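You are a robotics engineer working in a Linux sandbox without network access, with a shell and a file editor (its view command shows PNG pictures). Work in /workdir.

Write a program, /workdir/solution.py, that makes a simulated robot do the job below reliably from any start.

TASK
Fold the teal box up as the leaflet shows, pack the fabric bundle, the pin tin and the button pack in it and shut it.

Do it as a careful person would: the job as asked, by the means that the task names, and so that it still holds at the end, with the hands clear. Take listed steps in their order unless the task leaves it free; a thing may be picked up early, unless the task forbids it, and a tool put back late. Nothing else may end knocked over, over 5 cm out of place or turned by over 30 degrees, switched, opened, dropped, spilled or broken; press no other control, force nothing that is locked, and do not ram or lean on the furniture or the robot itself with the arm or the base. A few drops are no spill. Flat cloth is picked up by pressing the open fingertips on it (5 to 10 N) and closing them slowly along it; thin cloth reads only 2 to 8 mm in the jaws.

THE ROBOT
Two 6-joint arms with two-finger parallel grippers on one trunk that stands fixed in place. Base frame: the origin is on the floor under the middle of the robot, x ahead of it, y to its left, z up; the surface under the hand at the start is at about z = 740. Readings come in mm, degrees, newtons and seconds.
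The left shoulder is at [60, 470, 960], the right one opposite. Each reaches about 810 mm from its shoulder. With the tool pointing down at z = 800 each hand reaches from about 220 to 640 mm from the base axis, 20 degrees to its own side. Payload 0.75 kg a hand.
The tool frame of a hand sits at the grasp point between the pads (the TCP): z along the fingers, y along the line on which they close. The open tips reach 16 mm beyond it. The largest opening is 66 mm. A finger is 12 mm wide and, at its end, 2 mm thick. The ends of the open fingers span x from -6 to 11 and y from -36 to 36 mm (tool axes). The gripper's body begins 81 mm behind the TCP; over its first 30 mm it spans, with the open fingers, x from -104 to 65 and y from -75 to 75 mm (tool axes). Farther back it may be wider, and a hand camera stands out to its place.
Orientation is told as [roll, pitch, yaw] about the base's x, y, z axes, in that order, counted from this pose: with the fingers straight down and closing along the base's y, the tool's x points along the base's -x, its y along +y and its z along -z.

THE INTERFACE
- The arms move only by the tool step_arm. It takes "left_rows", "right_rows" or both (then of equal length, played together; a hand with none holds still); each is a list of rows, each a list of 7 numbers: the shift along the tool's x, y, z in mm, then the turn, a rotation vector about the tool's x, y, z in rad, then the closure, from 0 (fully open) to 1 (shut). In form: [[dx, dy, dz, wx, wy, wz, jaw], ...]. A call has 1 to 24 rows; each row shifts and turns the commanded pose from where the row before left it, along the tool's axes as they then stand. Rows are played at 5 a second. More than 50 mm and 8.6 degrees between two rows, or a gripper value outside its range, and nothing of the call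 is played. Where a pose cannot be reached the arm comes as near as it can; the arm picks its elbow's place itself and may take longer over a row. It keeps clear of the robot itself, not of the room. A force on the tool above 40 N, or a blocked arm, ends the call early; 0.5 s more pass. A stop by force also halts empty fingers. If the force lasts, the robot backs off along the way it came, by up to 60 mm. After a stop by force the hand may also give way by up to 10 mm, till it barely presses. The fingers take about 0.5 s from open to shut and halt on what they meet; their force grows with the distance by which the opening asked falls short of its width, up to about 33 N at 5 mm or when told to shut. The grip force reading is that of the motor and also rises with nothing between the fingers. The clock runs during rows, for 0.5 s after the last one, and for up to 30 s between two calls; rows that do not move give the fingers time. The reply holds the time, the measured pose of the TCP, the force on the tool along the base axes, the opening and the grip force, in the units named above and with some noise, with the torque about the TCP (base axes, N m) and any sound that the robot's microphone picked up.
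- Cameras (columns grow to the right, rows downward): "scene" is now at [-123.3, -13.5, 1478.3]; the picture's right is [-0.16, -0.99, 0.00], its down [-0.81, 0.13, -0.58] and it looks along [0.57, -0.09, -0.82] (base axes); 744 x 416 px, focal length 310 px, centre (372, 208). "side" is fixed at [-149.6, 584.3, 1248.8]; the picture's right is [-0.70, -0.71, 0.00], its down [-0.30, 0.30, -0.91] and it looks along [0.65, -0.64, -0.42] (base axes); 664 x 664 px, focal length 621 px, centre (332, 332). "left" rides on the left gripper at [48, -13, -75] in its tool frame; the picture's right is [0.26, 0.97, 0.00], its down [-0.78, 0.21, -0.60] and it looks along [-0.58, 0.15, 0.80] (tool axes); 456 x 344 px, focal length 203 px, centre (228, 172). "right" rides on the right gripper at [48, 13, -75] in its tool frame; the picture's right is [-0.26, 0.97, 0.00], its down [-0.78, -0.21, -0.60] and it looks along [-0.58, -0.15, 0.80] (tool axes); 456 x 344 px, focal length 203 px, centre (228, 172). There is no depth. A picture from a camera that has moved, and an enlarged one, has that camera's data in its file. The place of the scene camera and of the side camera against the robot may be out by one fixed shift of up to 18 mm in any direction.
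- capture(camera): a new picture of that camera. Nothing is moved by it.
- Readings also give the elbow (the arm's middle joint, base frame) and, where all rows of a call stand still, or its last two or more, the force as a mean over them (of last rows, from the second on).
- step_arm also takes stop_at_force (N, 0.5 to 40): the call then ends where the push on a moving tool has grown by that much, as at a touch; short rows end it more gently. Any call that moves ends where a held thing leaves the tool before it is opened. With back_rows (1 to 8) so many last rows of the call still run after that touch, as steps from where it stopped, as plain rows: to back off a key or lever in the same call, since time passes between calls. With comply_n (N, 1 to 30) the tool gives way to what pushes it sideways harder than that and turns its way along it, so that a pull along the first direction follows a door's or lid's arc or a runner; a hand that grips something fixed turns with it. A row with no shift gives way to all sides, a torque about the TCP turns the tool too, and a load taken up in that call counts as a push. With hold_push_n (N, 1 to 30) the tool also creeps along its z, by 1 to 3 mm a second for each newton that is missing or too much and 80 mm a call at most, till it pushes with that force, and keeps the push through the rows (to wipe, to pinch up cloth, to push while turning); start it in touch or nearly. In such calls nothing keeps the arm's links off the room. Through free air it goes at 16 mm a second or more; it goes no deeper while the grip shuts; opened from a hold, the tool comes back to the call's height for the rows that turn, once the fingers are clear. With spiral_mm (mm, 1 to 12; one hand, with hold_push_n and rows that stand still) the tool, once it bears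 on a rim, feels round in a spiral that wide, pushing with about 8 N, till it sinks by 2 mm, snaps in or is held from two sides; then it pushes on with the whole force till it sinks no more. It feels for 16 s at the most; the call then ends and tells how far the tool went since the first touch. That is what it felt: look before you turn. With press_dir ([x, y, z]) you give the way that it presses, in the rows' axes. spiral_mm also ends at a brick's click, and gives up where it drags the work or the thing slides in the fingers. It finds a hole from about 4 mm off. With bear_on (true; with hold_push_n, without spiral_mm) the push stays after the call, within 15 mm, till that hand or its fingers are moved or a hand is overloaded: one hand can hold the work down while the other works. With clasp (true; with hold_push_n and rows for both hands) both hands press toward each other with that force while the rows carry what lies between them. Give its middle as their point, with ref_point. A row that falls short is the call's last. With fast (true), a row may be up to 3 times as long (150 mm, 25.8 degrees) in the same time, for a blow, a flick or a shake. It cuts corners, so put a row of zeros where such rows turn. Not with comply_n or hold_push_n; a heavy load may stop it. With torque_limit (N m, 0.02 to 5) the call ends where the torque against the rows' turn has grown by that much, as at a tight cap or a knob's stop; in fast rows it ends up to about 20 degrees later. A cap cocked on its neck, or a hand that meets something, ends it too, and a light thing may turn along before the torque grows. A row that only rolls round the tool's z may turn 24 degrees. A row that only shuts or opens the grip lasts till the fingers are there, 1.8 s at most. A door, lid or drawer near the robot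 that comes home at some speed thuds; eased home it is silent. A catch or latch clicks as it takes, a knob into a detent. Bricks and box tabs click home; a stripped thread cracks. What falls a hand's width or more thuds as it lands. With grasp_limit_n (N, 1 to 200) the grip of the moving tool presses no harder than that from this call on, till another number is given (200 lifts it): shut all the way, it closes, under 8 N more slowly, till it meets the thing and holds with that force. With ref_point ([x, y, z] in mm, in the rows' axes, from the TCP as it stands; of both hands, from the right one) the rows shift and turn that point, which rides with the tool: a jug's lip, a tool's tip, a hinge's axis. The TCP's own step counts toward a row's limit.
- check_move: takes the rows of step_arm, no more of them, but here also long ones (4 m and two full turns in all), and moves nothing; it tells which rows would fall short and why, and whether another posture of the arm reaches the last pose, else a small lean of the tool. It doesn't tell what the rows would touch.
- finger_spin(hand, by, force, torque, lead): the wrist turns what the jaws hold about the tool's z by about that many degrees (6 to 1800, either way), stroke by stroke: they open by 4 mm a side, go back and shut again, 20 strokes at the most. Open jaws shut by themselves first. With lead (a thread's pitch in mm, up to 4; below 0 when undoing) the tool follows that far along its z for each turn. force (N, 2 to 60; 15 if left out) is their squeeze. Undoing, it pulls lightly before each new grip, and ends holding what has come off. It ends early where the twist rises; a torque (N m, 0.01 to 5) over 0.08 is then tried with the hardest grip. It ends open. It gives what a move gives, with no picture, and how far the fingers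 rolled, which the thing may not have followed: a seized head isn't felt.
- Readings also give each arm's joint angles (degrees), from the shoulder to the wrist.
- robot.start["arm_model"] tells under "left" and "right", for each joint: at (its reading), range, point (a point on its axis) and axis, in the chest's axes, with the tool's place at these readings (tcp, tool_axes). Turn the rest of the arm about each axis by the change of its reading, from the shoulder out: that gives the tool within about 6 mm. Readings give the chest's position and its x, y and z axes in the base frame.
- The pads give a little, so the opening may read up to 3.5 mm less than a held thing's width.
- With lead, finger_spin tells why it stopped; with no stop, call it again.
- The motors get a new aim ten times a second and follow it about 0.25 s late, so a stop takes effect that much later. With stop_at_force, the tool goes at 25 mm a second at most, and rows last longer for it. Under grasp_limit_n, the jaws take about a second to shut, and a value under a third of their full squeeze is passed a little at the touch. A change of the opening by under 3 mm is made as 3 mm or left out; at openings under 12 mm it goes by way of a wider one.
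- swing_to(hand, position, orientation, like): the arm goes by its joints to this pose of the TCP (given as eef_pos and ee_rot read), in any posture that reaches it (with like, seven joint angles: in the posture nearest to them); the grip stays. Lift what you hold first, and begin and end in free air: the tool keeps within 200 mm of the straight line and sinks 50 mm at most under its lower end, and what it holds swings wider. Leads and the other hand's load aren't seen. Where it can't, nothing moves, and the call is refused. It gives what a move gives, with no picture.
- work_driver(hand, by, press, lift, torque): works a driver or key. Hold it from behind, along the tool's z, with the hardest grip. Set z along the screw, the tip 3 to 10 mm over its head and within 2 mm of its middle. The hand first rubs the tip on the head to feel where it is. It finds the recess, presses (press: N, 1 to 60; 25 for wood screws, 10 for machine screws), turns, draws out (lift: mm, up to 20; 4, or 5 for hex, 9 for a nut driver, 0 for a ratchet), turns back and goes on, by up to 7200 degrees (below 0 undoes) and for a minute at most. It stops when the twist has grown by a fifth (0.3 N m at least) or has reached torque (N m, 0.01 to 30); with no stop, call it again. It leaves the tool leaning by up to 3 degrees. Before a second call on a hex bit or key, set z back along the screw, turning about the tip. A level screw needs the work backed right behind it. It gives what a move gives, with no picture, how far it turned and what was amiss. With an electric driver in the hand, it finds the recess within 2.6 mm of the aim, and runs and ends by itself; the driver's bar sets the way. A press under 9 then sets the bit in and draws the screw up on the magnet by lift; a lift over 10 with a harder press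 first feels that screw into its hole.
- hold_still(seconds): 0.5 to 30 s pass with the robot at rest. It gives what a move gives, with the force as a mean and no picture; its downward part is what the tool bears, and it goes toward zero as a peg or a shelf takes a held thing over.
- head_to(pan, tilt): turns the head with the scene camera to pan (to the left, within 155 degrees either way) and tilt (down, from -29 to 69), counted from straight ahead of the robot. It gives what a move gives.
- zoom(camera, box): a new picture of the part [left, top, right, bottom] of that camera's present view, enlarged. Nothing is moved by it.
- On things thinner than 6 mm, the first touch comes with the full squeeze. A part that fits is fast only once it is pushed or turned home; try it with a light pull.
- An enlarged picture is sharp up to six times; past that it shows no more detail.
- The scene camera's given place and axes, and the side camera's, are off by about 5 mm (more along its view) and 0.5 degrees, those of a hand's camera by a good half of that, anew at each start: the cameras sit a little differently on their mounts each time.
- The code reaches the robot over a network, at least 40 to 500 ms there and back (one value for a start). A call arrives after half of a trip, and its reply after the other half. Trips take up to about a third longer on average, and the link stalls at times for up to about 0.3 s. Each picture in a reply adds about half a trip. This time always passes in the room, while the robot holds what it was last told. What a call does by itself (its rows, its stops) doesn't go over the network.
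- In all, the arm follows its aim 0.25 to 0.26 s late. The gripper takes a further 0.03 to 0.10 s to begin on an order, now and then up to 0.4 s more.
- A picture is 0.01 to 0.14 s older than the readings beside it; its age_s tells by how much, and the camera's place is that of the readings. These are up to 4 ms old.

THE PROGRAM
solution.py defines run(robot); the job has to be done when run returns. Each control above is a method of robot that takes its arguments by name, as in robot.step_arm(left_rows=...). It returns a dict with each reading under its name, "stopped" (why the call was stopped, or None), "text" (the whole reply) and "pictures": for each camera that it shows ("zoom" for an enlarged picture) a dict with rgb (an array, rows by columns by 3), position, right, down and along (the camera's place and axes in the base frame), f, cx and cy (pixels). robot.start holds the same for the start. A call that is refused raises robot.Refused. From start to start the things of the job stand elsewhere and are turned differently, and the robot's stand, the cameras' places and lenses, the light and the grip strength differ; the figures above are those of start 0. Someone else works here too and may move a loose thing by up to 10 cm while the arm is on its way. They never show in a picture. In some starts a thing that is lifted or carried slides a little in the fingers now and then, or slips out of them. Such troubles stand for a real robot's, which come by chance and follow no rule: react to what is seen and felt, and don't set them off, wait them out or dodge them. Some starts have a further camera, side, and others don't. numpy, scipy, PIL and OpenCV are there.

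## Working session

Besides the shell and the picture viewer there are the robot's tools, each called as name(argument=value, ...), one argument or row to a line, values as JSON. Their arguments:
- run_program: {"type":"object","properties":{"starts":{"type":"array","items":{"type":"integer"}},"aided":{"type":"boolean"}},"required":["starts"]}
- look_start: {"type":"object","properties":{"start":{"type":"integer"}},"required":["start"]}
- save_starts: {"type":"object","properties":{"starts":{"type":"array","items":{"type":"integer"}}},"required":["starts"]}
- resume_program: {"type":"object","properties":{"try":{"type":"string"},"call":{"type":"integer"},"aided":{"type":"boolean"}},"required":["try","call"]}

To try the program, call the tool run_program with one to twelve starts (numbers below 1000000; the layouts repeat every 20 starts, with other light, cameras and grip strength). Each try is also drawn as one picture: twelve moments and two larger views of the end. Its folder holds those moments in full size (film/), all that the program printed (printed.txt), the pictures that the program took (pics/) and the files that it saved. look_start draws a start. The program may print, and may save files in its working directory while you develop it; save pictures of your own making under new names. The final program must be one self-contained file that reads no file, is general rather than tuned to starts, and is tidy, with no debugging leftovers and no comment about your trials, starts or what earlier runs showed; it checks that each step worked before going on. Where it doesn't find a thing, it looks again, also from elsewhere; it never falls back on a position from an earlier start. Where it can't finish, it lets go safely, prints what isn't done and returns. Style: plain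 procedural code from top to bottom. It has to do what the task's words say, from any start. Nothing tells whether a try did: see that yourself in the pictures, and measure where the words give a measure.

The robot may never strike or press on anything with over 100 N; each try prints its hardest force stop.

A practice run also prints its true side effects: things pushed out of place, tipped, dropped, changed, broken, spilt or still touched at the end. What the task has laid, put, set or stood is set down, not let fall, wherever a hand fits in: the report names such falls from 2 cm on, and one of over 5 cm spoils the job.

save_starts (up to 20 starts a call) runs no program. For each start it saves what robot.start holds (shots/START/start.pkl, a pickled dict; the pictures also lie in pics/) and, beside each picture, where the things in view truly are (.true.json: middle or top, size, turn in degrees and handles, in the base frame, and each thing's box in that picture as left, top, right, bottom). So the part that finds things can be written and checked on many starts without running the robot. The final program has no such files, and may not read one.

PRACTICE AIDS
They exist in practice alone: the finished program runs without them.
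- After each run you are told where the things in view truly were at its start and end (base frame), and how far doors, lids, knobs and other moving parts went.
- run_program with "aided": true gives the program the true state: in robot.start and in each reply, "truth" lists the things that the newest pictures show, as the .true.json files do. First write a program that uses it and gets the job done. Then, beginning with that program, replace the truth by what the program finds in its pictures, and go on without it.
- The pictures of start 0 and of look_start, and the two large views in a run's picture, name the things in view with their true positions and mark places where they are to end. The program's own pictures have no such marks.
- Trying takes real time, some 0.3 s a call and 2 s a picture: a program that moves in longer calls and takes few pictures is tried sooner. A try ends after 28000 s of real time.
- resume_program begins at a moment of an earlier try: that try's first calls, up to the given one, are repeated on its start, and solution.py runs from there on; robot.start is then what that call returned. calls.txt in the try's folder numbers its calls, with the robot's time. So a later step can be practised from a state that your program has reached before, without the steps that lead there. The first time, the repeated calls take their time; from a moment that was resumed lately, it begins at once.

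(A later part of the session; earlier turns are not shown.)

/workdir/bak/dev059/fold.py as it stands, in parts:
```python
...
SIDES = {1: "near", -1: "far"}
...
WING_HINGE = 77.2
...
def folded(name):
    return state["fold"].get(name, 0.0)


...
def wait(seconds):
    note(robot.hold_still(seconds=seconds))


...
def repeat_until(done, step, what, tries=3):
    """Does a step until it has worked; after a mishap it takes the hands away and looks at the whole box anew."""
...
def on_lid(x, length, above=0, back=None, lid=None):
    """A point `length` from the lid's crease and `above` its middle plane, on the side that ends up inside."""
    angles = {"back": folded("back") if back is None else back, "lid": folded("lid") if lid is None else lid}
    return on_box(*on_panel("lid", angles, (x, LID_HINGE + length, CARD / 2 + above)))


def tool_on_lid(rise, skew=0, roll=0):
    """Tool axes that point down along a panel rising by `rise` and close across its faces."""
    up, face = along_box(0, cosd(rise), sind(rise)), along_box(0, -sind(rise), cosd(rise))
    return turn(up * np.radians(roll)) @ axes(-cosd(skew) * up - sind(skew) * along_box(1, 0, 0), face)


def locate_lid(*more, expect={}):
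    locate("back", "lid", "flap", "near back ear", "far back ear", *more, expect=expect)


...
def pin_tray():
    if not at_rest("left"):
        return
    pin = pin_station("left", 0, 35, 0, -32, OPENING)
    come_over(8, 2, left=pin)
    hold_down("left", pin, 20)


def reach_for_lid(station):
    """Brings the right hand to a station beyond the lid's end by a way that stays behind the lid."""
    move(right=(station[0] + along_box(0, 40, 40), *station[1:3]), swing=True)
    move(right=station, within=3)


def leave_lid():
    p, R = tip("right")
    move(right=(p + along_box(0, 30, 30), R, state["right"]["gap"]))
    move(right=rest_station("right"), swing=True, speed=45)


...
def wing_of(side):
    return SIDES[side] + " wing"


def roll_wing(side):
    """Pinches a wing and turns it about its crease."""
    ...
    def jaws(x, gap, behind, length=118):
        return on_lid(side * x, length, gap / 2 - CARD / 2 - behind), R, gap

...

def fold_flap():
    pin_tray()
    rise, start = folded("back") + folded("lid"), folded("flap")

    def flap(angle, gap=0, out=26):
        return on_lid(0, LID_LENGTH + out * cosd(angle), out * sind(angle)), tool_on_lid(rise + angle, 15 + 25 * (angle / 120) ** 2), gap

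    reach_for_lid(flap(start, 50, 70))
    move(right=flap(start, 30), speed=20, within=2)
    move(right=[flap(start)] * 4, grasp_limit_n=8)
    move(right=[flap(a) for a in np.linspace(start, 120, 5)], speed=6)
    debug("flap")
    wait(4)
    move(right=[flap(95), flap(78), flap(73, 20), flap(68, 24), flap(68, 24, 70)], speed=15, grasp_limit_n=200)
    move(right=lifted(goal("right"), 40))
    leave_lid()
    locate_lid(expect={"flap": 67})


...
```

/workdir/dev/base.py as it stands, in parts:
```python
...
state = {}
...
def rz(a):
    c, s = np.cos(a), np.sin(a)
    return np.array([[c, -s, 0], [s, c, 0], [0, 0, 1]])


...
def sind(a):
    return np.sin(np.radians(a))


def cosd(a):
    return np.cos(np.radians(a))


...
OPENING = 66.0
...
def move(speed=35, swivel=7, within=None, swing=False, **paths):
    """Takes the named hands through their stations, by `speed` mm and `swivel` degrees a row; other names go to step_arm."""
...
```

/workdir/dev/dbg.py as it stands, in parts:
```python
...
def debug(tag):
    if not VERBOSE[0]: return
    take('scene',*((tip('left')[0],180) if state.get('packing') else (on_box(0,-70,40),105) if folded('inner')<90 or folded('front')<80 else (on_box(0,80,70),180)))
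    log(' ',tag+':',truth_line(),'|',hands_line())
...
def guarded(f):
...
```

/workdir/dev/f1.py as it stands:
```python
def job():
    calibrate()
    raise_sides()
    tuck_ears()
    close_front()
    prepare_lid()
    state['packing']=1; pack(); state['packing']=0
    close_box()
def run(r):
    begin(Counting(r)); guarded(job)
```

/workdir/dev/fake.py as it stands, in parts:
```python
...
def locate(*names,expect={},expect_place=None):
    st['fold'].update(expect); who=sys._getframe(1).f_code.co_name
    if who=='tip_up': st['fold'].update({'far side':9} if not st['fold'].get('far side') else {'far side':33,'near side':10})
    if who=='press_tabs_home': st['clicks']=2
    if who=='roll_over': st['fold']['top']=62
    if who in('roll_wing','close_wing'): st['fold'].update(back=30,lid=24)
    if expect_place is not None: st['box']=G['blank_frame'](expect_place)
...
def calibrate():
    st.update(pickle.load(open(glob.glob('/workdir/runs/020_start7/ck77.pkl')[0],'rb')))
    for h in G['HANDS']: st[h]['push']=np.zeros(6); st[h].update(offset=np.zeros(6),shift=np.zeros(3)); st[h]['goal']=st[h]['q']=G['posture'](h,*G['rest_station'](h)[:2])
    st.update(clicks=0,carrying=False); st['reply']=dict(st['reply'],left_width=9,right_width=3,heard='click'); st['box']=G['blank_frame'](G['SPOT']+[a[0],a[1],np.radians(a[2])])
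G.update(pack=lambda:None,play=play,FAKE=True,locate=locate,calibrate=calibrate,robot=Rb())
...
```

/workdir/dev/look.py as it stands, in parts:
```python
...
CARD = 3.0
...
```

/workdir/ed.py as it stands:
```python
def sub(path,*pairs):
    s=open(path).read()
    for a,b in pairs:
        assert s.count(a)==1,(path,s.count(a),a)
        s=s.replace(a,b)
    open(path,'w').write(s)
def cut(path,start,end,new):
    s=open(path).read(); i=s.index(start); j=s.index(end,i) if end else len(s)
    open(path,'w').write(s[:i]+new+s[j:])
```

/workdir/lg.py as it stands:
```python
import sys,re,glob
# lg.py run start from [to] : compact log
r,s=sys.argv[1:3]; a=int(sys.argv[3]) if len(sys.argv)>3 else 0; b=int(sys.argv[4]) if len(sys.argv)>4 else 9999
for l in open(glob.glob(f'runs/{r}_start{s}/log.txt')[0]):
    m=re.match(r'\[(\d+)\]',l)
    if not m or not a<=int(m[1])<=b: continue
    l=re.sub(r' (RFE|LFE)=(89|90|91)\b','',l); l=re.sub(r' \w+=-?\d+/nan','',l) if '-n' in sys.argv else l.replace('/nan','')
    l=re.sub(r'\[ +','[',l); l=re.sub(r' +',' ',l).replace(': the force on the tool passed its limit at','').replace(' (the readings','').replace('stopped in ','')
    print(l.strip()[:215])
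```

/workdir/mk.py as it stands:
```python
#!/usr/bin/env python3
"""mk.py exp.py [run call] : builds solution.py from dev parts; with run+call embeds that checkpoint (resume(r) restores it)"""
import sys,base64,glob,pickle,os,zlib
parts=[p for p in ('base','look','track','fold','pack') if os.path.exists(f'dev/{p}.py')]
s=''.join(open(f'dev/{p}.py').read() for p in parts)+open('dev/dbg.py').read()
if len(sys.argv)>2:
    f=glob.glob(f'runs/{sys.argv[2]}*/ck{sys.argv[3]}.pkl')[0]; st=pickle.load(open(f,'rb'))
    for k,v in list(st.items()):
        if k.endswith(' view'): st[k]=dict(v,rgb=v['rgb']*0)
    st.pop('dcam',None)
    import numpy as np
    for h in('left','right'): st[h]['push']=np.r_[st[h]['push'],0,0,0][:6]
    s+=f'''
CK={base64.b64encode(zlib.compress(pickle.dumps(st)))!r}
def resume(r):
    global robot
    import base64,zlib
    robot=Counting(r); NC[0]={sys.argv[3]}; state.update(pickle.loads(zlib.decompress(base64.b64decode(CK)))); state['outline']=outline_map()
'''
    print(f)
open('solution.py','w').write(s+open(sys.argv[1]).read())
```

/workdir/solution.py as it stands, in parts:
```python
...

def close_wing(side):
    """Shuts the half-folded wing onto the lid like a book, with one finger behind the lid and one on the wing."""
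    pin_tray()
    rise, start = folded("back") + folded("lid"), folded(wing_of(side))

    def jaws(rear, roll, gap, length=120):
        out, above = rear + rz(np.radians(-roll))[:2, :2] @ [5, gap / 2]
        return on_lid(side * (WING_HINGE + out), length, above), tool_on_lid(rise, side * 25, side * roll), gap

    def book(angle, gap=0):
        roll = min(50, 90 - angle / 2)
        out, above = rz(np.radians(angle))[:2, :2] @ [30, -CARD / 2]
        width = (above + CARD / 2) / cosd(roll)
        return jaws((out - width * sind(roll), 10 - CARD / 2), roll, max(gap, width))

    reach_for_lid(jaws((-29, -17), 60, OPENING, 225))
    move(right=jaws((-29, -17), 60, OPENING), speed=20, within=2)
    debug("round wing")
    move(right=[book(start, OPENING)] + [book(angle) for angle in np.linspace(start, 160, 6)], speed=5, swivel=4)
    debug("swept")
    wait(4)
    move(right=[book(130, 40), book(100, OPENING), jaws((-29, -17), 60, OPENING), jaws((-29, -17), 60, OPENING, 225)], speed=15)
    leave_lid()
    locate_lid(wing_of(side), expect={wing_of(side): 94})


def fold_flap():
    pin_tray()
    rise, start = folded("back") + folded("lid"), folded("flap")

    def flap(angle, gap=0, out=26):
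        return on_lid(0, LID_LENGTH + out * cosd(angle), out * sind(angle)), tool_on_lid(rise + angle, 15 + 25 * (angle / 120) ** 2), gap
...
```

```bash
cd /workdir && sed -i "s/st.update(clicks=0,carrying=False);/st.update(clicks=0,carrying=False,fold={},loose=G['CREASES'],holder=None);/" dev/fake.py && python3 dev/fake.py; python3 dev/fake.py -v | grep -E "close_wing|hold_tray|roll_over|raise_front" | cut -c1-230
```

```text
! repeat_until:997 tip_up:1037 n16 apart72 | r q4>42 reach502 plat14 dq2 body93 box999 q=[ 64  36  96 -10  42 146] | l q4>50 reach568 plat161 dq0 body42 box999 q=[ -40   61   53  -29   50 -128]
! tip_up:1038 park:947 n11 apart90 | l q4>50 reach574 plat161 dq3 body42 box999 q=[ -40   51   50  -25   62 -135] | r q4>42 reach463 plat14 dq3 body93 box999 q=[ 64  25  92  -8  58 143]
! shut_lid:1473 park:948 n14 apart167 | l q4>59 reach482 plat148 dq8 body208 box81 q=[-13  -5 112   0  73  67] | r q4>45 reach417 plat148 dq5 body153 box1 q=[  1  -7 114   0  73 -79]
calls, seconds [201, 545.7999999999997]
  hold_tray:1135 pinch_near_wall:1123 n7 apart365 | r q4>38 reach433 plat76 dq1 body89 box999 q=[ 48  33 100  28  38 102]
  hold_tray:1135 pinch_near_wall:1124 n4 apart382 | r q4>38 reach433 plat79 dq0 body89 box999 q=[ 48  33 100  28  38 102]
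  hold_tray:1135 pinch_near_wall:1125 n3 apart380 | r q4>39 reach437 plat81 dq1 body89 box999 q=[ 48  34  99  27  39 102]
  raise_front:1146 hold_tray:1138 n8 apart355 | r q4>39 reach456 plat78 dq1 body89 box999 q=[ 51  37  94  25  40 107]
  hold_tray:1139 hold_down:959 n7 apart355 | r q4>40 reach456 plat78 dq0 body89 box999 q=[ 51  37  94  25  40 107]
  raise_front:1158 come_over:940 n10 apart158 | l q4>26 reach375 plat76 dq7 body141 box92 q=[-34   7 133 -75  26  16]
  raise_front:1158 come_over:941 n4 apart159 | l q4>25 reach286 plat67 dq13 body60 box999 q=[ -34   22  135 -110   26   55]
  repeat_until:997 raise_front:1159 n7 apart172 | r q4>39 reach455 plat79 dq1 body89 box999 q=[49 34 97 34 39 99]
  repeat_until:997 raise_front:1161 n7 apart160 | l q4>25 reach305 plat67 dq1 body54 box999 q=[ -38   25  130 -110   25   53]
  repeat_until:997 raise_front:1162 n11 apart146 | l q4>25 reach306 plat73 dq0 body54 box999 q=[ -38   25  130 -110   25   53] | r q4>39 reach456 plat78 dq2 body89 box999 q=[ 51  37  94  25  40 107]
  repeat_until:997 raise_front:1164 n23 apart48 | l q4>21 reach385 plat74 dq3 body60 box999 q=[-46  21 112 -60  21  -8]
  repeat_until:997 raise_front:1167 n8 apart60 | l q4>21 reach372 plat85 dq6 body131 box999 q=[-38   6 127 -62  26  -1]
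  raise_front:1168 park:947 n2 apart132 | l q4>26 reach324 plat96 dq4 body167 box999 q=[-38   5 126 -58  27  -5]
  raise_front:1168 park:948 n9 apart149 | l q4>32 reach384 plat115 dq8 body186 box135 q=[-13  -5 112   0  73  67]
  roll_over:1174 hold_tray:1138 n11 apart355 | r q4>40 reach456 plat78 dq1 body89 box999 q=[ 51  37  94  25  40 107]
  hold_tray:1139 hold_down:959 n7 apart355 | r q4>40 reach456 plat78 dq0 body89 box999 q=[ 51  37  94  25  40 107]
  roll_over:1181 come_over:940 n6 apart208 | l q4>73 reach484 plat156 dq6 body166 box58 q=[-22  32  85 -35  75  71]
  roll_over:1181 come_over:941 n4 apart197 | l q4>66 reach480 plat204 dq3 body79 box999 q=[-22  41  87 -37  66  79]
  repeat_until:997 roll_over:1182 n20 apart141 | l q4>66 reach531 plat203 dq1 body79 box999 q=[-30  49  68 -37  71  66] | r q4>40 reach456 plat78 dq0 body89 box999 q=[ 51  37  94  25  40 107]
  repeat_until:997 roll_over:1185 n8 apart121 | l q4>67 reach529 plat199 dq1 body93 box999 q=[-32  46  74 -38  67  66]
  repeat_until:997 roll_over:1187 n13 apart101 | l q4>68 reach537 plat190 dq1 body81 box999 q=[-34  52  65 -38  69  63]
  repeat_until:997 roll_over:1192 n19 apart86 | l q4>54 reach548 plat180 dq8 body79 box999 q=[-40  40  81 -16  54 -47] | r q4>40 reach456 plat78 dq0 body89 box999 q=[ 51  37  94  25  40 107]
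  repeat_until:997 roll_over:1195 n13 apart49 | l q4>55 reach540 plat174 dq3 body95 box999 q=[-44  52  65  -6  66 -57]
  repeat_until:997 roll_over:1198 n4 apart51 | l q4>65 reach538 plat175 dq1 body95 box999 q=[-44  51  67  -6  65 -56]
  roll_over:1199 squeeze_walls:1206 n6 apart57 | l q4>64 reach530 plat179 dq1 body95 box999 q=[-44  50  68  -6  64 -56]
  roll_over:1199 squeeze_walls:1209 n2 apart57 | l q4>64 reach530 plat179 dq0 body95 box999 q=[-44  50  68  -6  64 -56]
  close_wing:1382 reach_for_lid:1313 n9 apart304 | r q4>65 reach366 plat123 dq8 body236 box80 q=[ -1 -14 138  69  65 -95]
  close_wing:1382 reach_for_lid:1314 n3 apart252 | r q4>55 reach260 plat111 dq6 body196 box999 q=[   9   -8  141   79   55 -104]
  repeat_until:997 close_wing:1383 n7 apart170 | r q4>47 reach249 plat67 dq5 body112 box999 q=[  23   11  142  107   47 -129]
  repeat_until:997 close_wing:1385 n24 apart141 | r q4>16 reach272 plat65 dq5 body115 box999 q=[ 38   3 138 112  16 -72]
  repeat_until:997 close_wing:1388 n16 apart137 | r q4>18 reach269 plat71 dq8 body124 box999 q=[   9   -8  141   79   55 -104]
  close_wing:1389 leave_lid:1319 n2 apart271 | r q4>59 reach265 plat123 dq4 body211 box999 q=[  1 -13 139  71  63 -97]
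  close_wing:1389 leave_lid:1320 n9 apart296 | r q4>64 reach378 plat121 dq8 body228 box70 q=[  1  -7 114   0  73 -79]
  close_wing:1382 reach_for_lid:1313 n16 apart304 | r q4>74 reach501 plat152 dq8 body207 box80 q=[ 0 29 79 56 94 45]
  close_wing:1382 reach_for_lid:1314 n3 apart252 | r q4>87 reach496 plat253 dq4 body167 box999 q=[ 5 32 82 58 87 43]
  repeat_until:997 close_wing:1383 n7 apart170 | r q4>76 reach490 plat220 dq2 body83 box999 q=[12 42 83 63 76 37]
  repeat_until:997 close_wing:1385 n24 apart141 | r q4>77 reach527 plat222 dq2 body86 box999 q=[19 43 69 45 87  8]
  repeat_until:997 close_wing:1388 n16 apart137 | r q4>76 reach526 plat226 dq4 body95 box999 q=[ 5 32 82 58 87 43]
  close_wing:1389 leave_lid:1319 n2 apart271 | r q4>89 reach498 plat255 dq3 body182 box999 q=[ 1 30 80 57 92 45]
  close_wing:1389 leave_lid:1320 n16 apart292 | r q4>73 reach492 plat148 dq8 body206 box72 q=[  1  -7 114   0  73 -79]
```

```bash
cd /workdir && python3 - <<'EOF'
from ed import sub
sub('dev/fold.py',('tool_on_lid(rise, side * 25, side * roll)','tool_on_lid(rise, side * min(25, 0.8 * roll), side * roll)'))
EOF
python3 mk.py dev/f1.py; python3 dev/fake.py -v | grep -E "close_wing:138[35]" | cut -c1-230; cat > dev/g7.py <<'EOF'
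def job():
    state.update(holder=None,set_down=set())
    for side in SIDES:
        repeat_until(lambda: folded(wing_of(side)) > 50, lambda: roll_wing(side), f"the {wing_of(side)} can't be folded")
        repeat_until(lambda: folded(wing_of(side)) > 85, lambda: close_wing(side), f"the {wing_of(side)} doesn't stay folded", 2)
def run(r):
    resume(r); guarded(job)
EOF
python3 lg.py 059 37 300 460 | cut -c1-170 | head -40
```

```text
  repeat_until:997 close_wing:1383 n7 apart170 | r q4>47 reach249 plat67 dq5 body112 box999 q=[  23   11  142  107   47 -129]
  repeat_until:997 close_wing:1385 n26 apart141 | r q4>25 reach325 plat65 dq10 body115 box999 q=[ 31   7 126  59  33 -26]
  repeat_until:997 close_wing:1383 n7 apart170 | r q4>76 reach490 plat220 dq2 body83 box999 q=[12 42 83 63 76 37]
  repeat_until:997 close_wing:1385 n26 apart141 | r q4>64 reach517 plat222 dq2 body86 box999 q=[21 31 88 44 64  5]
[300] locate_lid: at [399 15] y182 err [-1.2 0. 0.2] t0 ag 0.96 BW=15 L=1/-1 LF=2/1 RBE=85 LBE=84 ;
[321] tilted: box [400, 20, 767] y-178 t17 RS=89 LS=89 RBE=85 LBE=84 FW=90 WT=83 IW=97 BW=16 | l p=[-1 -88 15] e=[-1 0 0] F=[-6 4 -1] w=8.5
[325] down: box [399, 17, 741] y-178 t0 RS=89 LS=89 FW=90 WT=83 IW=97 L=4 | l p=[1 -86 14] e=[1 -3 0] F=[8 -11 15] w=8.5 | r p=[1 291 70] e=[1 -4 -2] F=[-8 0 -7] w=60.0
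[328] hooked: box [399, 17, 742] y-178 t0 RS=89 LS=89 FW=90 WT=83 IW=97 L=11 LF=2 | l p=[1 -86 14] e=[1 -3 0] F=[8 -10 14] w=8.5 | r p=[0 216 158] e=[0 1 -1] F=[-1 1 -5] 
[335] locate_lid: at [398 18] y182 err [-1. 0.5 0.2] t0 ag 0.96 BW=19 L=1/-0 LF=0/1 RBE=85 LBE=84 ;
[352] back up: box [399, 19, 741] y-177 t0 RS=89 LS=89 RBE=90 LBE=90 FW=90 WT=82 IW=97 BW=90 L=12 | l p=[-2 34 7] e=[-2 -1 3] F=[-3 8 26] w=64.2 | r p=[-1 52 201] e=[-1 0
[359] locate_lid: at [399 19] y183 err [-1.1 0. 0.4] t0 ag 0.94 BW=37/37 L=-4/-0 LF=15 RBE=86/85 LBE=85/85 ;
[374] locate_lid: at [399 20] y183 err [-0.6 0.5 0.4] t0 ag 0.94 BW=37/37 L=-4/-3 LF=1 RBE=85/85 LBE=84/84 RW=67 ;
[379] swept: box [400, 21, 741] y-177 t0 RS=89 LS=89 RBE=85 LBE=85 FW=90 WT=82 IW=97 BW=38 L=-3 RW=155 | l p=[-1 36 8] e=[-4 -2 3] F=[-3 7 27] w=64.2 | r p=[43 218 109] e
[385] locate_lid: at [399 20] y183 err [-0.6 -0.5 0.4] t0 ag 0.94 BW=37/36 L=-5/-3 LF=0 RBE=85/85 LBE=85/84 RW=91 ;
[399] locate_lid: at [400 20] y183 err [-0.5 0.5 0.2] t0 ag 0.94 BW=37/38 L=-1/-3 LF=-3 RBE=85/85 LBE=85/85 LW=65 ;
[405] swept: box [401, 17, 741] y177 t0 RS=89 LS=89 RBE=85 LBE=85 FW=90 WT=82 IW=97 BW=38 L=-2 LW=130 | l p=[1 37 7] e=[-1 -1 3] F=[-1 5 28] w=64.8 | r p=[-48 221 106] e=
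[411] locate_lid: at [401 17] y178 err [0.1 0. 1. ] t0 ag 0.94 BW=39/39 L=-3/-1 LF=7 RBE=85/85 LBE=83/85 LW=75 ;
[421] stopped: row 18 (right hand): the held thing left the tool; the commanded pose is now th
[423] swept: box [402, 13, 741] y172 t0 RS=89 LS=89 RBE=85 LBE=85 FW=90 WT=82 IW=97 BW=40 L=-3 LW=133 | l p=[1 33 7] e=[1 -1 3] F=[-6 11 23] w=64.2 | r p=[-45 219 109] e=
[429] locate_lid: at [401 14] y172 err [-0.9 -0.5 1. ] t0 ag 0.94 BW=39/39 L=-3/-1 LF=5 RBE=85/85 LBE=84/85 LW=78 ;
[437] swept: box [402, 13, 741] y170 t0 RS=89 LS=89 RBE=85 LBE=84 FW=90 WT=82 IW=97 BW=35 LW=133 | l p=[-1 29 7] e=[1 -2 3] F=[-7 10 24] w=64.8 | r p=[-40 216 110] e=[4 0
[443] locate_lid: at [401 12] y170 err [-1.3 -1.5 0.2] t0 ag 0.94 BW=36/36 L=2/-0 LF=-5 RBE=87/85 LBE=86/84 LW=77 ;
[443] FAILED Trouble("the far wing doesn't stay folded")
[444] failed: box [402, 13, 741] y170 t0 RS=89 LS=89 RBE=85 LBE=84 FW=90 WT=82 IW=97 BW=36 | l p=[-2 27 7] e=[2 -2 2] F=[-6 8 26] w=64.5
```

```bash
cd /workdir && sed -i "s/st\['fold'\].update(back=30,lid=24)/st['fold'].update(back=35,lid=float(__import__('os').environ.get('LID',-4)))/" dev/fake.py && python3 dev/fake.py -v | grep -E "close_wing:138[2-9]" | cut -c1-230; LID=-10 python3 dev/fake.py | cut -c1-200; grep -h "locate_lid" runs/059_start*/log.txt | grep -oE "BW=[0-9-]+/[0-9-]+ L=[0-9-]+/[0-9-]+" | sort | uniq -c | sort -k2 | awk '{printf "%s %s; ", $2,$3}'
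```

```text
  close_wing:1382 reach_for_lid:1313 n9 apart304 | r q4>65 reach366 plat123 dq8 body236 box80 q=[ -1 -14 138  69  65 -95]
  close_wing:1382 reach_for_lid:1314 n3 apart252 | r q4>55 reach260 plat111 dq6 body196 box999 q=[   9   -8  141   79   55 -104]
  repeat_until:997 close_wing:1383 n7 apart170 | r q4>47 reach249 plat67 dq5 body112 box999 q=[  23   11  142  107   47 -129]
  repeat_until:997 close_wing:1385 n26 apart141 | r q4>25 reach325 plat65 dq10 body115 box999 q=[ 31   7 126  59  33 -26]
! repeat_until:997 close_wing:1388 n16 apart137 | r q4>24 reach310 plat71 dq19 body124 box999 q=[   9   -8  141   79   55 -104]
  close_wing:1389 leave_lid:1319 n2 apart271 | r q4>59 reach265 plat123 dq4 body211 box999 q=[  1 -13 139  71  63 -97]
  close_wing:1389 leave_lid:1320 n9 apart296 | r q4>64 reach378 plat121 dq8 body228 box70 q=[  1  -7 114   0  73 -79]
  close_wing:1382 reach_for_lid:1313 n16 apart304 | r q4>74 reach501 plat152 dq8 body207 box80 q=[ 0 29 79 56 94 45]
  close_wing:1382 reach_for_lid:1314 n3 apart252 | r q4>87 reach496 plat253 dq4 body167 box999 q=[ 5 32 82 58 87 43]
  repeat_until:997 close_wing:1383 n7 apart170 | r q4>76 reach490 plat220 dq2 body83 box999 q=[12 42 83 63 76 37]
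  repeat_until:997 close_wing:1385 n26 apart141 | r q4>64 reach517 plat222 dq2 body86 box999 q=[21 31 88 44 64  5]
  repeat_until:997 close_wing:1388 n16 apart137 | r q4>69 reach519 plat226 dq5 body95 box999 q=[ 5 32 82 58 87 43]
  close_wing:1389 leave_lid:1319 n2 apart271 | r q4>89 reach498 plat255 dq3 body182 box999 q=[ 1 30 80 57 92 45]
  close_wing:1389 leave_lid:1320 n16 apart292 | r q4>73 reach492 plat148 dq8 body206 box72 q=[  1  -7 114   0  73 -79]
! repeat_until:997 tip_up:1037 n16 apart72 | r q4>42 reach502 plat14 dq2 body93 box999 q=[ 64  36  96 -10  42 146] | l q4>50 reach568 plat161 dq0 body42 box999 q=[ -40   61   53  -29   50 -128]
! tip_up:1038 park:947 n11 apart90 | l q4>50 reach574 plat161 dq3 body42 box999 q=[ -40   51   50  -25   62 -135] | r q4>42 reach463 plat14 dq3 body93 box999 q=[ 64  25  92  -8  58 143]
! repeat_until:997 close_wing:1388 n16 apart137 | r q4>24 reach310 plat71 dq19 body124 box999 q=[   9   -8  141   79   55 -104]
! shut_lid:1473 park:948 n14 apart167 | l q4>59 reach482 plat148 dq8 body208 box81 q=[-13  -5 112   0  73  67] | r q4>45 reach417 plat148 dq5 body153 box1 q=[  1  -7 114   0  73 -79]
calls, seconds [203, 546.5999999999997]
BW=35/34 L=17/16; BW=35/36 L=1/-0; BW=36/36 L=17/15; BW=36/36 L=2/-0; BW=37/35 L=-3/-2; BW=37/36 L=-3/-0; BW=37/36 L=-5/-3; BW=37/37 L=-4/-0; BW=37/37 L=-4/-3; BW=37/38 L=-1/-3; BW=37/39 L=-2/-2; BW=38/36 L=15/15; BW=38/38 L=15/16; BW=39/35 L=-5/-0; BW=39/38 L=-3/-0; BW=39/38 L=-5/-2; BW=39/38 L=14/15; BW=39/39 L=-3/-1; BW=39/39 L=-3/-3; BW=39/39 L=-4/-2; BW=39/39 L=-5/-2; BW=39/39 L=-5/-3; BW=39/39 L=0/-1; BW=40/37 L=6/9; BW=40/38 L=9/9; BW=41/37 L=6/8; BW=42/37 L=5/9; BW=42/39 L=-4/-0; BW=43/38 L=-5/-2; BW=43/39 L=2/6; BW=44/37 L=-5/-0; BW=45/39 L=-0/6; 
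```

```bash
cd /workdir && python3 - <<'EOF'
from ed import sub
sub('dev/fake.py',("if who in('roll_wing','close_wing'):","if sys._getframe(2).f_code.co_name in('roll_wing','close_wing'):"))
sub('dev/fold.py',("jaws((-29, -17), 60, OPENING, 225)], speed=15)","jaws((-29, -17), 60, OPENING, 225)], speed=15, swivel=4)"))
EOF
python3 mk.py dev/f1.py; for L in -4 8 20; do LID=$L python3 dev/fake.py -v | grep -E "close_wing:138[2358]" | cut -c1-230; echo; done
```

```text
  close_wing:1382 reach_for_lid:1313 n10 apart329 | r q4>74 reach366 plat86 dq8 body131 box65 q=[ -21   15  142   77   86 -132]
  close_wing:1382 reach_for_lid:1314 n3 apart289 | r q4>82 reach246 plat68 dq5 body91 box999 q=[ -12   24  144   86   82 -142]
  repeat_until:997 close_wing:1383 n7 apart201 | r q4>80 reach254 plat49 dq4 body37 box999 q=[  10   37  142  110   81 -153]
  repeat_until:997 close_wing:1385 n26 apart177 | r q4>54 reach281 plat46 dq5 body41 box999 q=[ 15  20 135  96  54 -76]
  repeat_until:997 close_wing:1388 n22 apart174 | r q4>55 reach272 plat48 dq7 body44 box999 q=[ -12   24  144   86   82 -142]
  close_wing:1382 reach_for_lid:1313 n13 apart321 | r q4>75 reach492 plat149 dq8 body91 box72 q=[-10  44  82  68 103  23]
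  close_wing:1382 reach_for_lid:1314 n3 apart289 | r q4>98 reach489 plat204 dq3 body51 box999 q=[-5 49 84 70 98 19]
! repeat_until:997 close_wing:1383 n7 apart201 | r q4>89 reach493 plat190 dq2 body-3 box999 q=[ 6 56 82 78 89 16]
! repeat_until:997 close_wing:1385 n26 apart177 | r q4>71 reach508 plat192 dq3 body2 box999 q=[ 10  38  96  68  71 -26]
! repeat_until:997 close_wing:1388 n23 apart174 | r q4>74 reach505 plat195 dq4 body4 box999 q=[-5 49 84 70 98 19]

  close_wing:1382 reach_for_lid:1313 n10 apart320 | r q4>73 reach366 plat106 dq8 body189 box75 q=[ -12   -3  142   75   76 -114]
  close_wing:1382 reach_for_lid:1314 n3 apart270 | r q4>68 reach242 plat84 dq6 body149 box999 q=[  -3    4  145   86   68 -124]
  repeat_until:997 close_wing:1383 n7 apart185 | r q4>64 reach241 plat56 dq4 body77 box999 q=[  16   21  144  111   64 -143]
  repeat_until:997 close_wing:1385 n26 apart158 | r q4>38 reach297 plat58 dq7 body81 box999 q=[ 23  11 132  82  40 -54]
  repeat_until:997 close_wing:1388 n23 apart155 | r q4>39 reach288 plat62 dq9 body86 box999 q=[  -3    4  145   86   68 -124]
  close_wing:1382 reach_for_lid:1313 n15 apart315 | r q4>74 reach491 plat151 dq8 body155 box77 q=[-5 35 83 62 97 34]
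  close_wing:1382 reach_for_lid:1314 n3 apart270 | r q4>91 reach486 plat227 dq3 body115 box999 q=[ 0 38 85 65 91 31]
  repeat_until:997 close_wing:1383 n7 apart185 | r q4>81 reach486 plat206 dq2 body43 box999 q=[ 9 47 84 70 81 26]
  repeat_until:997 close_wing:1385 n26 apart158 | r q4>65 reach508 plat207 dq3 body47 box999 q=[ 16  33  93  56  65 -10]
  repeat_until:997 close_wing:1388 n23 apart155 | r q4>68 reach508 plat208 dq3 body52 box999 q=[ 0 38 85 65 91 31]

  close_wing:1382 reach_for_lid:1313 n9 apart301 | r q4>64 reach367 plat125 dq7 body242 box80 q=[  1 -16 137  67  64 -92]
  close_wing:1382 reach_for_lid:1314 n3 apart249 | r q4>53 reach265 plat117 dq6 body202 box999 q=[  11  -10  140   77   53 -100]
  repeat_until:997 close_wing:1383 n7 apart168 | r q4>45 reach254 plat68 dq5 body116 box999 q=[  24    9  142  106   45 -127]
  repeat_until:997 close_wing:1385 n26 apart138 | r q4>23 reach330 plat67 dq11 body119 box999 q=[ 32   7 125  54  33 -20]
  repeat_until:997 close_wing:1388 n22 apart135 | r q4>22 reach321 plat73 dq12 body125 box999 q=[  11  -10  140   77   53 -100]
  close_wing:1382 reach_for_lid:1313 n16 apart301 | r q4>74 reach504 plat152 dq8 body214 box80 q=[ 1 29 79 55 93 47]
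  close_wing:1382 reach_for_lid:1314 n3 apart249 | r q4>86 reach498 plat255 dq4 body174 box999 q=[ 6 32 82 57 86 45]
  repeat_until:997 close_wing:1383 n7 apart168 | r q4>75 reach492 plat225 dq2 body88 box999 q=[13 41 83 61 75 39]
  repeat_until:997 close_wing:1385 n26 apart138 | r q4>64 reach519 plat226 dq2 body92 box999 q=[22 31 87 42 64  8]
  repeat_until:997 close_wing:1388 n22 apart135 | r q4>67 reach521 plat225 dq3 body99 box999 q=[ 6 32 82 57 86 45]
```

```bash
cd /workdir && python3 - <<'EOF'
from ed import cut
cut('dev/fold.py','def close_wing','def fold_flap','''def close_wing(side):
    """Lifts the lid a little on one finger and shuts the half-folded wing onto it with the other, like a book."""
    pin_tray()
    back, lid, start = folded("back"), folded("lid"), folded(wing_of(side))

    def jaws(rear, roll, skew, gap, lift=0, length=120):
        out, above = rear + rz(np.radians(-roll))[:2, :2] @ [5, gap / 2]
        point = on_lid(side * (WING_HINGE + out), length, above, back + lift / 2, lid + lift / 2)
        return point, tool_on_lid(back + lid + lift, side * skew, side * roll), gap

    def around(length=120):
        return jaws((-24, -19), 60, 8, OPENING, 0, length)

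    def book(angle, gap=0):
        roll = min(50, 90 - angle / 2)
        out, above = rz(np.radians(angle))[:2, :2] @ [30, -CARD / 2]
        width = (above + CARD / 2) / cosd(roll)
        return jaws((out - width * sind(roll), -CARD / 2), roll, min(25, 0.8 * roll), max(gap, width), max(5, 46 - back - lid))

    reach_for_lid(around(225))
    move(right=around(), speed=20, within=2)
    debug("round wing")
    move(right=[book(start, OPENING)] + [book(angle) for angle in np.linspace(start, 160, 6)], speed=5, swivel=4)
    debug("swept")
    wait(4)
    move(right=[book(130, 40), book(100, OPENING), around(), around(225)], speed=15, swivel=4)
    leave_lid()
    locate_lid(wing_of(side), expect={wing_of(side): 94})


''')
EOF
python3 mk.py dev/f1.py; for L in -6 20; do LID=$L python3 dev/fake.py -v | grep -E "close_wing" | grep -v leave_lid | cut -c1-230; echo; done
```

```text
  close_wing:1386 reach_for_lid:1313 n9 apart338 | r q4>74 reach367 plat94 dq7 body145 box73 q=[ -18    9  137   65   80 -119]
  close_wing:1386 reach_for_lid:1314 n3 apart293 | r q4>73 reach268 plat76 dq5 body105 box999 q=[ -10   16  139   74   73 -127]
  repeat_until:997 close_wing:1387 n7 apart205 | r q4>66 reach266 plat60 dq4 body54 box999 q=[  10   28  139   97   66 -137]
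  repeat_until:997 close_wing:1389 n33 apart155 | r q4>35 reach303 plat56 dq8 body59 box999 q=[ 25   9 131  77  38 -47]
  repeat_until:997 close_wing:1392 n22 apart152 | r q4>35 reach294 plat61 dq9 body62 box999 q=[ -10   16  139   74   73 -127]
  close_wing:1386 reach_for_lid:1313 n13 apart327 | r q4>74 reach467 plat148 dq8 body114 box73 q=[-10  36  90  63  89  23]
  close_wing:1386 reach_for_lid:1314 n3 apart293 | r q4>83 reach462 plat213 dq3 body74 box999 q=[-5 40 92 66 83 19]
! repeat_until:997 close_wing:1387 n7 apart205 | r q4>74 reach461 plat197 dq2 body23 box999 q=[ 7 46 92 75 74 16]
  repeat_until:997 close_wing:1389 n33 apart155 | r q4>65 reach509 plat198 dq2 body27 box999 q=[17 32 92 53 65 -6]
  repeat_until:997 close_wing:1392 n22 apart152 | r q4>68 reach510 plat199 dq3 body30 box999 q=[-5 40 92 66 83 19]

  close_wing:1386 reach_for_lid:1313 n6 apart302 | r q4>66 reach369 plat135 dq8 body270 box80 q=[  8 -15 127  46  66 -71]
  close_wing:1386 reach_for_lid:1314 n3 apart250 | r q4>54 reach313 plat128 dq6 body230 box999 q=[ 17  -9 130  50  54 -73]
  repeat_until:997 close_wing:1387 n7 apart171 | r q4>37 reach301 plat77 dq4 body144 box999 q=[ 28   6 133  69  37 -88]
  repeat_until:997 close_wing:1389 n27 apart135 | r q4>18 reach342 plat70 dq13 body144 box999 q=[ 35   7 122  41  33  -7]
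  repeat_until:997 close_wing:1392 n24 apart131 | r q4>18 reach333 plat77 dq13 body144 box999 q=[ 17  -9 130  50  54 -73]
  close_wing:1386 reach_for_lid:1313 n17 apart302 | r q4>73 reach495 plat153 dq8 body256 box80 q=[ 5 22 81 42 82 54]
  close_wing:1386 reach_for_lid:1314 n3 apart250 | r q4>75 reach489 plat244 dq4 body216 box999 q=[10 25 85 44 75 53]
  repeat_until:997 close_wing:1387 n7 apart171 | r q4>62 reach482 plat233 dq2 body130 box999 q=[17 34 87 49 62 49]
  repeat_until:997 close_wing:1389 n27 apart135 | r q4>64 reach524 plat229 dq2 body122 box999 q=[24 31 84 36 65 14]
  repeat_until:997 close_wing:1392 n24 apart131 | r q4>62 reach527 plat231 dq3 body130 box999 q=[10 25 85 44 75 53]
```

run_program(
  starts=[30,37,25,22,23,33,28,34,36,32],
  aided=true,
)

```text
start 30: the program ran to its end; ended at 1012 s after 562 calls; force stops 1, the hardest at 40 N; side effects: none; picture: runs/060_start30/film.png
truly, at the start (base frame, mm): teal box middle [433.0, -26.0, 741.0], turned 162.0 degrees; fabric bundle middle [372.0, 343.0, 749.0], turned 19.0 degrees; teal box inside top [433.0, -28.0, 743.0], turned 162.0 degrees; pin tin middle [413.0, 245.0, 749.0], turned 135.0 degrees; button pack middle [573.0, 306.0, 749.0], turned -93.0 degrees; teal box right side middle [331.0, 6.0, 741.0], turned to -0.0 degrees (shut 90.0, open 0.0); teal box right back ear middle [298.0, -100.0, 741.0], turned to 0.0 degrees (shut 90.0, open 0.0); teal box back wall middle [400.0, -133.0, 741.0], turned to -0.0 degrees (shut 90.0, open 0.0); teal box right front ear middle [365.0, 114.0, 741.0], turned to -0.0 degrees (shut 90.0, open 0.0); teal box right lid wing middle [274.0, -209.0, 741.0], turned to 0.0 degrees (shut 90.0, open 0.0); teal box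 front wall middle [467.0, 81.0, 741.0], turned to -0.0 degrees (shut 90.0, open 0.0); teal box inner wall middle [485.0, 136.0, 741.0], turned to -0.0 degrees (shut 90.0, open 0.0); teal box lid middle [367.0, -235.0, 741.0], turned to 0.0 degrees (shut 90.0, open 0.0); teal box wall top middle [476.0, 109.0, 741.0], turned to -0.0 degrees (shut 90.0, open 0.0); teal box left side middle [536.0, -58.0, 741.0], turned to -0.0 degrees (shut 90.0, open 0.0); teal box left back ear middle [502.0, -165.0, 741.0], turned to 0.0 degrees (shut 90.0, open 0.0)
truly, at the end (base frame, mm): teal box middle [400.0, 28.0, 741.0], turned -177.0 degrees; fabric bundle middle [399.0, 0.0, 752.0], turned 3.0 degrees; teal box inside top [400.0, 26.0, 743.0], turned -177.0 degrees; pin tin middle [424.0, 56.0, 752.0], turned 67.0 degrees; button pack middle [363.0, 57.0, 752.0], turned 4.0 degrees; folded yellow t-shirt middle [468.0, -653.0, 771.0], turned -89.0 degrees; folded yellow t-shirt middle [466.0, -650.0, 750.0], turned -91.0 degrees; teal box wall top middle [395.0, 111.0, 793.0], turned to 86.3 degrees (shut 90.0, open 0.0); teal box front wall middle [395.0, 115.0, 767.0], turned to 89.4 degrees (shut 90.0, open 0.0); teal box right front ear middle [343.0, 108.0, 767.0], turned to 89.6 degrees (shut 90.0, open 0.0); teal box inner wall middle [395.0, 108.0, 768.0], turned to 92.9 degrees (shut 90.0, open 0.0); teal box left front ear middle [448.0, 114.0, 767.0], turned to 89.6 degrees (shut 90.0, open 0.0); teal box lid flap middle [396.0, 104.0, 766.0], turned to 88.6 degrees (shut 90.0, open 0.0); teal box lid middle [400.0, 23.0, 790.0], turned to 91.7 degrees (shut 90.0, open 0.0); teal box right lid wing middle [323.0, 21.0, 770.0], turned to 89.3 degrees (shut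 90.0, open 0.0); teal box right side middle [318.0, 23.0, 767.0], turned to 89.4 degrees (shut 90.0, open 0.0)
truly, parts that move: teal box right side turns from 90 (shut) to 0 (open) degrees: -0 at the start, -0 to 144.2 on the way, 89.4 at the end; teal box right back ear turns from 90 (shut) to 0 (open) degrees: 0 at the start, -22.4 to 143.7 on the way, 89.7 at the end; teal box back wall turns from 90 (shut) to 0 (open) degrees: -0 at the start, -2.1 to 90.5 on the way, 90.1 at the end; teal box right front ear turns from 90 (shut) to 0 (open) degrees: -0 at the start, -22.5 to 143 on the way, 89.6 at the end; teal box right lid wing turns from 90 (shut) to 0 (open) degrees: 0 at the start, 0 to 153.6 on the way, 89.3 at the end; teal box front wall turns from 90 (shut) to 0 (open) degrees: -0 at the start, -0 to 90.8 on the way, 89.4 at the end; teal box inner wall turns from 90 (shut) to 0 (open) degrees: -0 at the start, -0 to 107.3 on the way, 92.9 at the end; teal box lid turns from 90 (shut) to 0 (open) degrees: 0 at the start, -1 to 91.7 on the way, 91.7 at the end
A step failed and is taken up again: stopped in row 5 (left hand): the force on the tool passed its limit at 40 N (the readings are from after the stop); the commanded pose is now the measured one
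end 562 box [400, 28, 741] y-177 t0 RS=89 RFE=90 LFE=90 FW=89 WT=86 IW=93 L=92 LF=89 RW=89

start 37: the program ran to its end; ended at 835 s after 394 calls; force stops 0; side effects: kit box is still touched; picture: runs/060_start37/film.png
truly, at the start (base frame, mm): teal box middle [386.0, -42.0, 741.0], turned -145.0 degrees; fabric bundle middle [346.0, 365.0, 749.0], turned -100.0 degrees; teal box inside top [387.0, -43.0, 743.0], turned -145.0 degrees; pin tin middle [524.0, 375.0, 749.0], turned 152.0 degrees; button pack middle [502.0, 291.0, 749.0], turned -73.0 degrees; teal box right front ear middle [234.0, -10.0, 741.0], turned to -0.0 degrees (shut 90.0, open 0.0); teal box front wall middle [322.0, 51.0, 741.0], turned to -0.0 degrees (shut 90.0, open 0.0); teal box right side middle [298.0, -103.0, 741.0], turned to 0.0 degrees (shut 90.0, open 0.0); teal box wall top middle [306.0, 74.0, 741.0], turned to -0.0 degrees (shut 90.0, open 0.0); teal box inner wall middle [290.0, 98.0, 741.0], turned to -0.0 degrees (shut 90.0, open 0.0); teal box left front ear middle [410.0, 112.0, 741.0], turned to -0.0 degrees (shut 90.0, open 0.0); teal box left side middle [474.0, 19.0, 741.0], turned to -0.0 degrees (shut 90.0, open 0.0); teal box right back ear middle [362.0, -194.0, 741.0], turned to 0.0 degrees (shut 90.0, open 0.0); teal box back wall middle [450.0, -134.0, 741.0], turned to -0.0 degrees (shut 90.0, open 0.0); teal box left back ear middle [538.0, -73.0, 741.0], turned to 0.0 degrees (shut 90.0, open 0.0); teal box right lid wing middle [433.0, -280.0, 741.0], turned to 0.0 degrees (shut 90.0, open 0.0)
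truly, at the end (base frame, mm): teal box middle [404.0, 22.0, 741.0], turned -177.0 degrees; fabric bundle middle [346.0, 365.0, 749.0], turned -100.0 degrees; teal box inside top [404.0, 20.0, 743.0], turned -177.0 degrees; pin tin middle [524.0, 375.0, 749.0], turned 152.0 degrees; button pack middle [502.0, 291.0, 749.0], turned -73.0 degrees; teal box right back ear middle [356.0, -67.0, 767.0], turned to 85.0 degrees (shut 90.0, open 0.0); teal box back wall middle [410.0, -84.0, 758.0], turned to 39.6 degrees (shut 90.0, open 0.0); teal box left back ear middle [462.0, -60.0, 767.0], turned to 85.1 degrees (shut 90.0, open 0.0); teal box right side middle [322.0, 17.0, 767.0], turned to 89.0 degrees (shut 90.0, open 0.0); teal box left side middle [486.0, 27.0, 767.0], turned to 89.1 degrees (shut 90.0, open 0.0); teal box inner wall middle [399.0, 102.0, 768.0], turned to 92.7 degrees (shut 90.0, open 0.0); teal box front wall middle [399.0, 109.0, 767.0], turned to 89.4 degrees (shut 90.0, open 0.0); teal box wall top middle [399.0, 105.0, 793.0], turned to 86.5 degrees (shut 90.0, open 0.0); teal box right front ear middle [346.0, 102.0, 768.0], turned to 89.6 degrees (shut 90.0, open 0.0); teal box left front ear middle [451.0, 108.0, 768.0], turned to 89.6 degrees (shut 90.0, open 0.0); teal box lid middle [415.0, -163.0, 830.0], turned to 3.8 degrees (shut 90.0, open 0.0)
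truly, parts that move: teal box right front ear turns from 90 (shut) to 0 (open) degrees: -0 at the start, -18.2 to 146.3 on the way, 89.6 at the end; teal box front wall turns from 90 (shut) to 0 (open) degrees: -0 at the start, -0 to 90.8 on the way, 89.4 at the end; teal box right side turns from 90 (shut) to 0 (open) degrees: 0 at the start, 0 to 142.7 on the way, 89 at the end; teal box wall top turns from 90 (shut) to 0 (open) degrees: -0 at the start, -0.1 to 96.2 on the way, 86.5 at the end; teal box inner wall turns from 90 (shut) to 0 (open) degrees: -0 at the start, -0 to 109.6 on the way, 92.7 at the end; teal box left front ear turns from 90 (shut) to 0 (open) degrees: -0 at the start, -1.9 to 144.2 on the way, 89.6 at the end; teal box left side turns from 90 (shut) to 0 (open) degrees: -0 at the start, -0 to 135.3 on the way, 89.1 at the end; teal box right back ear turns from 90 (shut) to 0 (open) degrees: 0 at the start, -18.1 to 142 on the way, 85 at the end
FAILED 393 Trouble("the near wing doesn't stay folded") ['job:1869', 'prepare_lid:1421']
end 394 box [404, 22, 741] y-177 t0 RS=89 LS=89 RFE=90 LFE=90 RBE=85 LBE=85 FW=89 WT=86 IW=93 BW=40 L=4

start 25: the program ran to its end; ended at 1231 s after 594 calls; force stops 0; side effects: none; picture: runs/060_start25/film.png
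truly, at the start (base frame, mm): teal box middle [451.0, -65.0, 741.0], turned -179.0 degrees; fabric bundle middle [325.0, 285.0, 749.0], turned -36.0 degrees; teal box inside top [451.0, -67.0, 743.0], turned -179.0 degrees; pin tin middle [316.0, 384.0, 749.0], turned -123.0 degrees; button pack middle [514.0, 348.0, 749.0], turned -106.0 degrees; teal box right side middle [344.0, -66.0, 741.0], turned to -0.0 degrees (shut 90.0, open 0.0); teal box right front ear middle [343.0, 47.0, 741.0], turned to -0.0 degrees (shut 90.0, open 0.0); teal box right back ear middle [345.0, -178.0, 741.0], turned to 0.0 degrees (shut 90.0, open 0.0); teal box front wall middle [450.0, 47.0, 741.0], turned to -0.0 degrees (shut 90.0, open 0.0); teal box wall top middle [450.0, 76.0, 741.0], turned to -0.0 degrees (shut 90.0, open 0.0); teal box inner wall middle [449.0, 105.0, 741.0], turned to -0.0 degrees (shut 90.0, open 0.0); teal box back wall middle [452.0, -177.0, 741.0], turned to -0.0 degrees (shut 90.0, open 0.0); teal box left side middle [558.0, -64.0, 741.0], turned to -0.0 degrees (shut 90.0, open 0.0); teal box left front ear middle [557.0, 49.0, 741.0], turned to -0.0 degrees (shut 90.0, open 0.0); teal box right lid wing middle [356.0, -288.0, 741.0], turned to 0.0 degrees (shut 90.0, open 0.0); teal box left back ear middle [559.0, -176.0, 741.0], turned to 0.0 degrees (shut 90.0, open 0.0)
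truly, at the end (base frame, mm): teal box middle [397.0, 30.0, 741.0], turned -177.0 degrees; fabric bundle middle [398.0, 0.0, 752.0], turned -176.0 degrees; teal box inside top [397.0, 28.0, 743.0], turned -177.0 degrees; pin tin middle [419.0, 61.0, 752.0], turned 164.0 degrees; button pack middle [361.0, 56.0, 752.0], turned -177.0 degrees; folded yellow t-shirt middle [368.0, -603.0, 771.0], turned -89.0 degrees; folded yellow t-shirt middle [366.0, -600.0, 750.0], turned -91.0 degrees; teal box wall top middle [393.0, 113.0, 793.0], turned to 79.5 degrees (shut 90.0, open 0.0); teal box front wall middle [393.0, 116.0, 767.0], turned to 89.5 degrees (shut 90.0, open 0.0); teal box inner wall middle [393.0, 109.0, 769.0], turned to 99.6 degrees (shut 90.0, open 0.0); teal box right front ear middle [341.0, 110.0, 767.0], turned to 89.6 degrees (shut 90.0, open 0.0); teal box lid flap middle [393.0, 105.0, 774.0], turned to 87.8 degrees (shut 90.0, open 0.0); teal box left front ear middle [445.0, 116.0, 767.0], turned to 89.6 degrees (shut 90.0, open 0.0); teal box lid middle [398.0, 22.0, 794.0], turned to 91.8 degrees (shut 90.0, open 0.0); teal box right lid wing middle [322.0, 22.0, 774.0], turned to 92.7 degrees (shut 90.0, open 0.0); teal box right side middle [316.0, 25.0, 767.0], turned to 89.6 degrees (shut 90.0, open 0.0)
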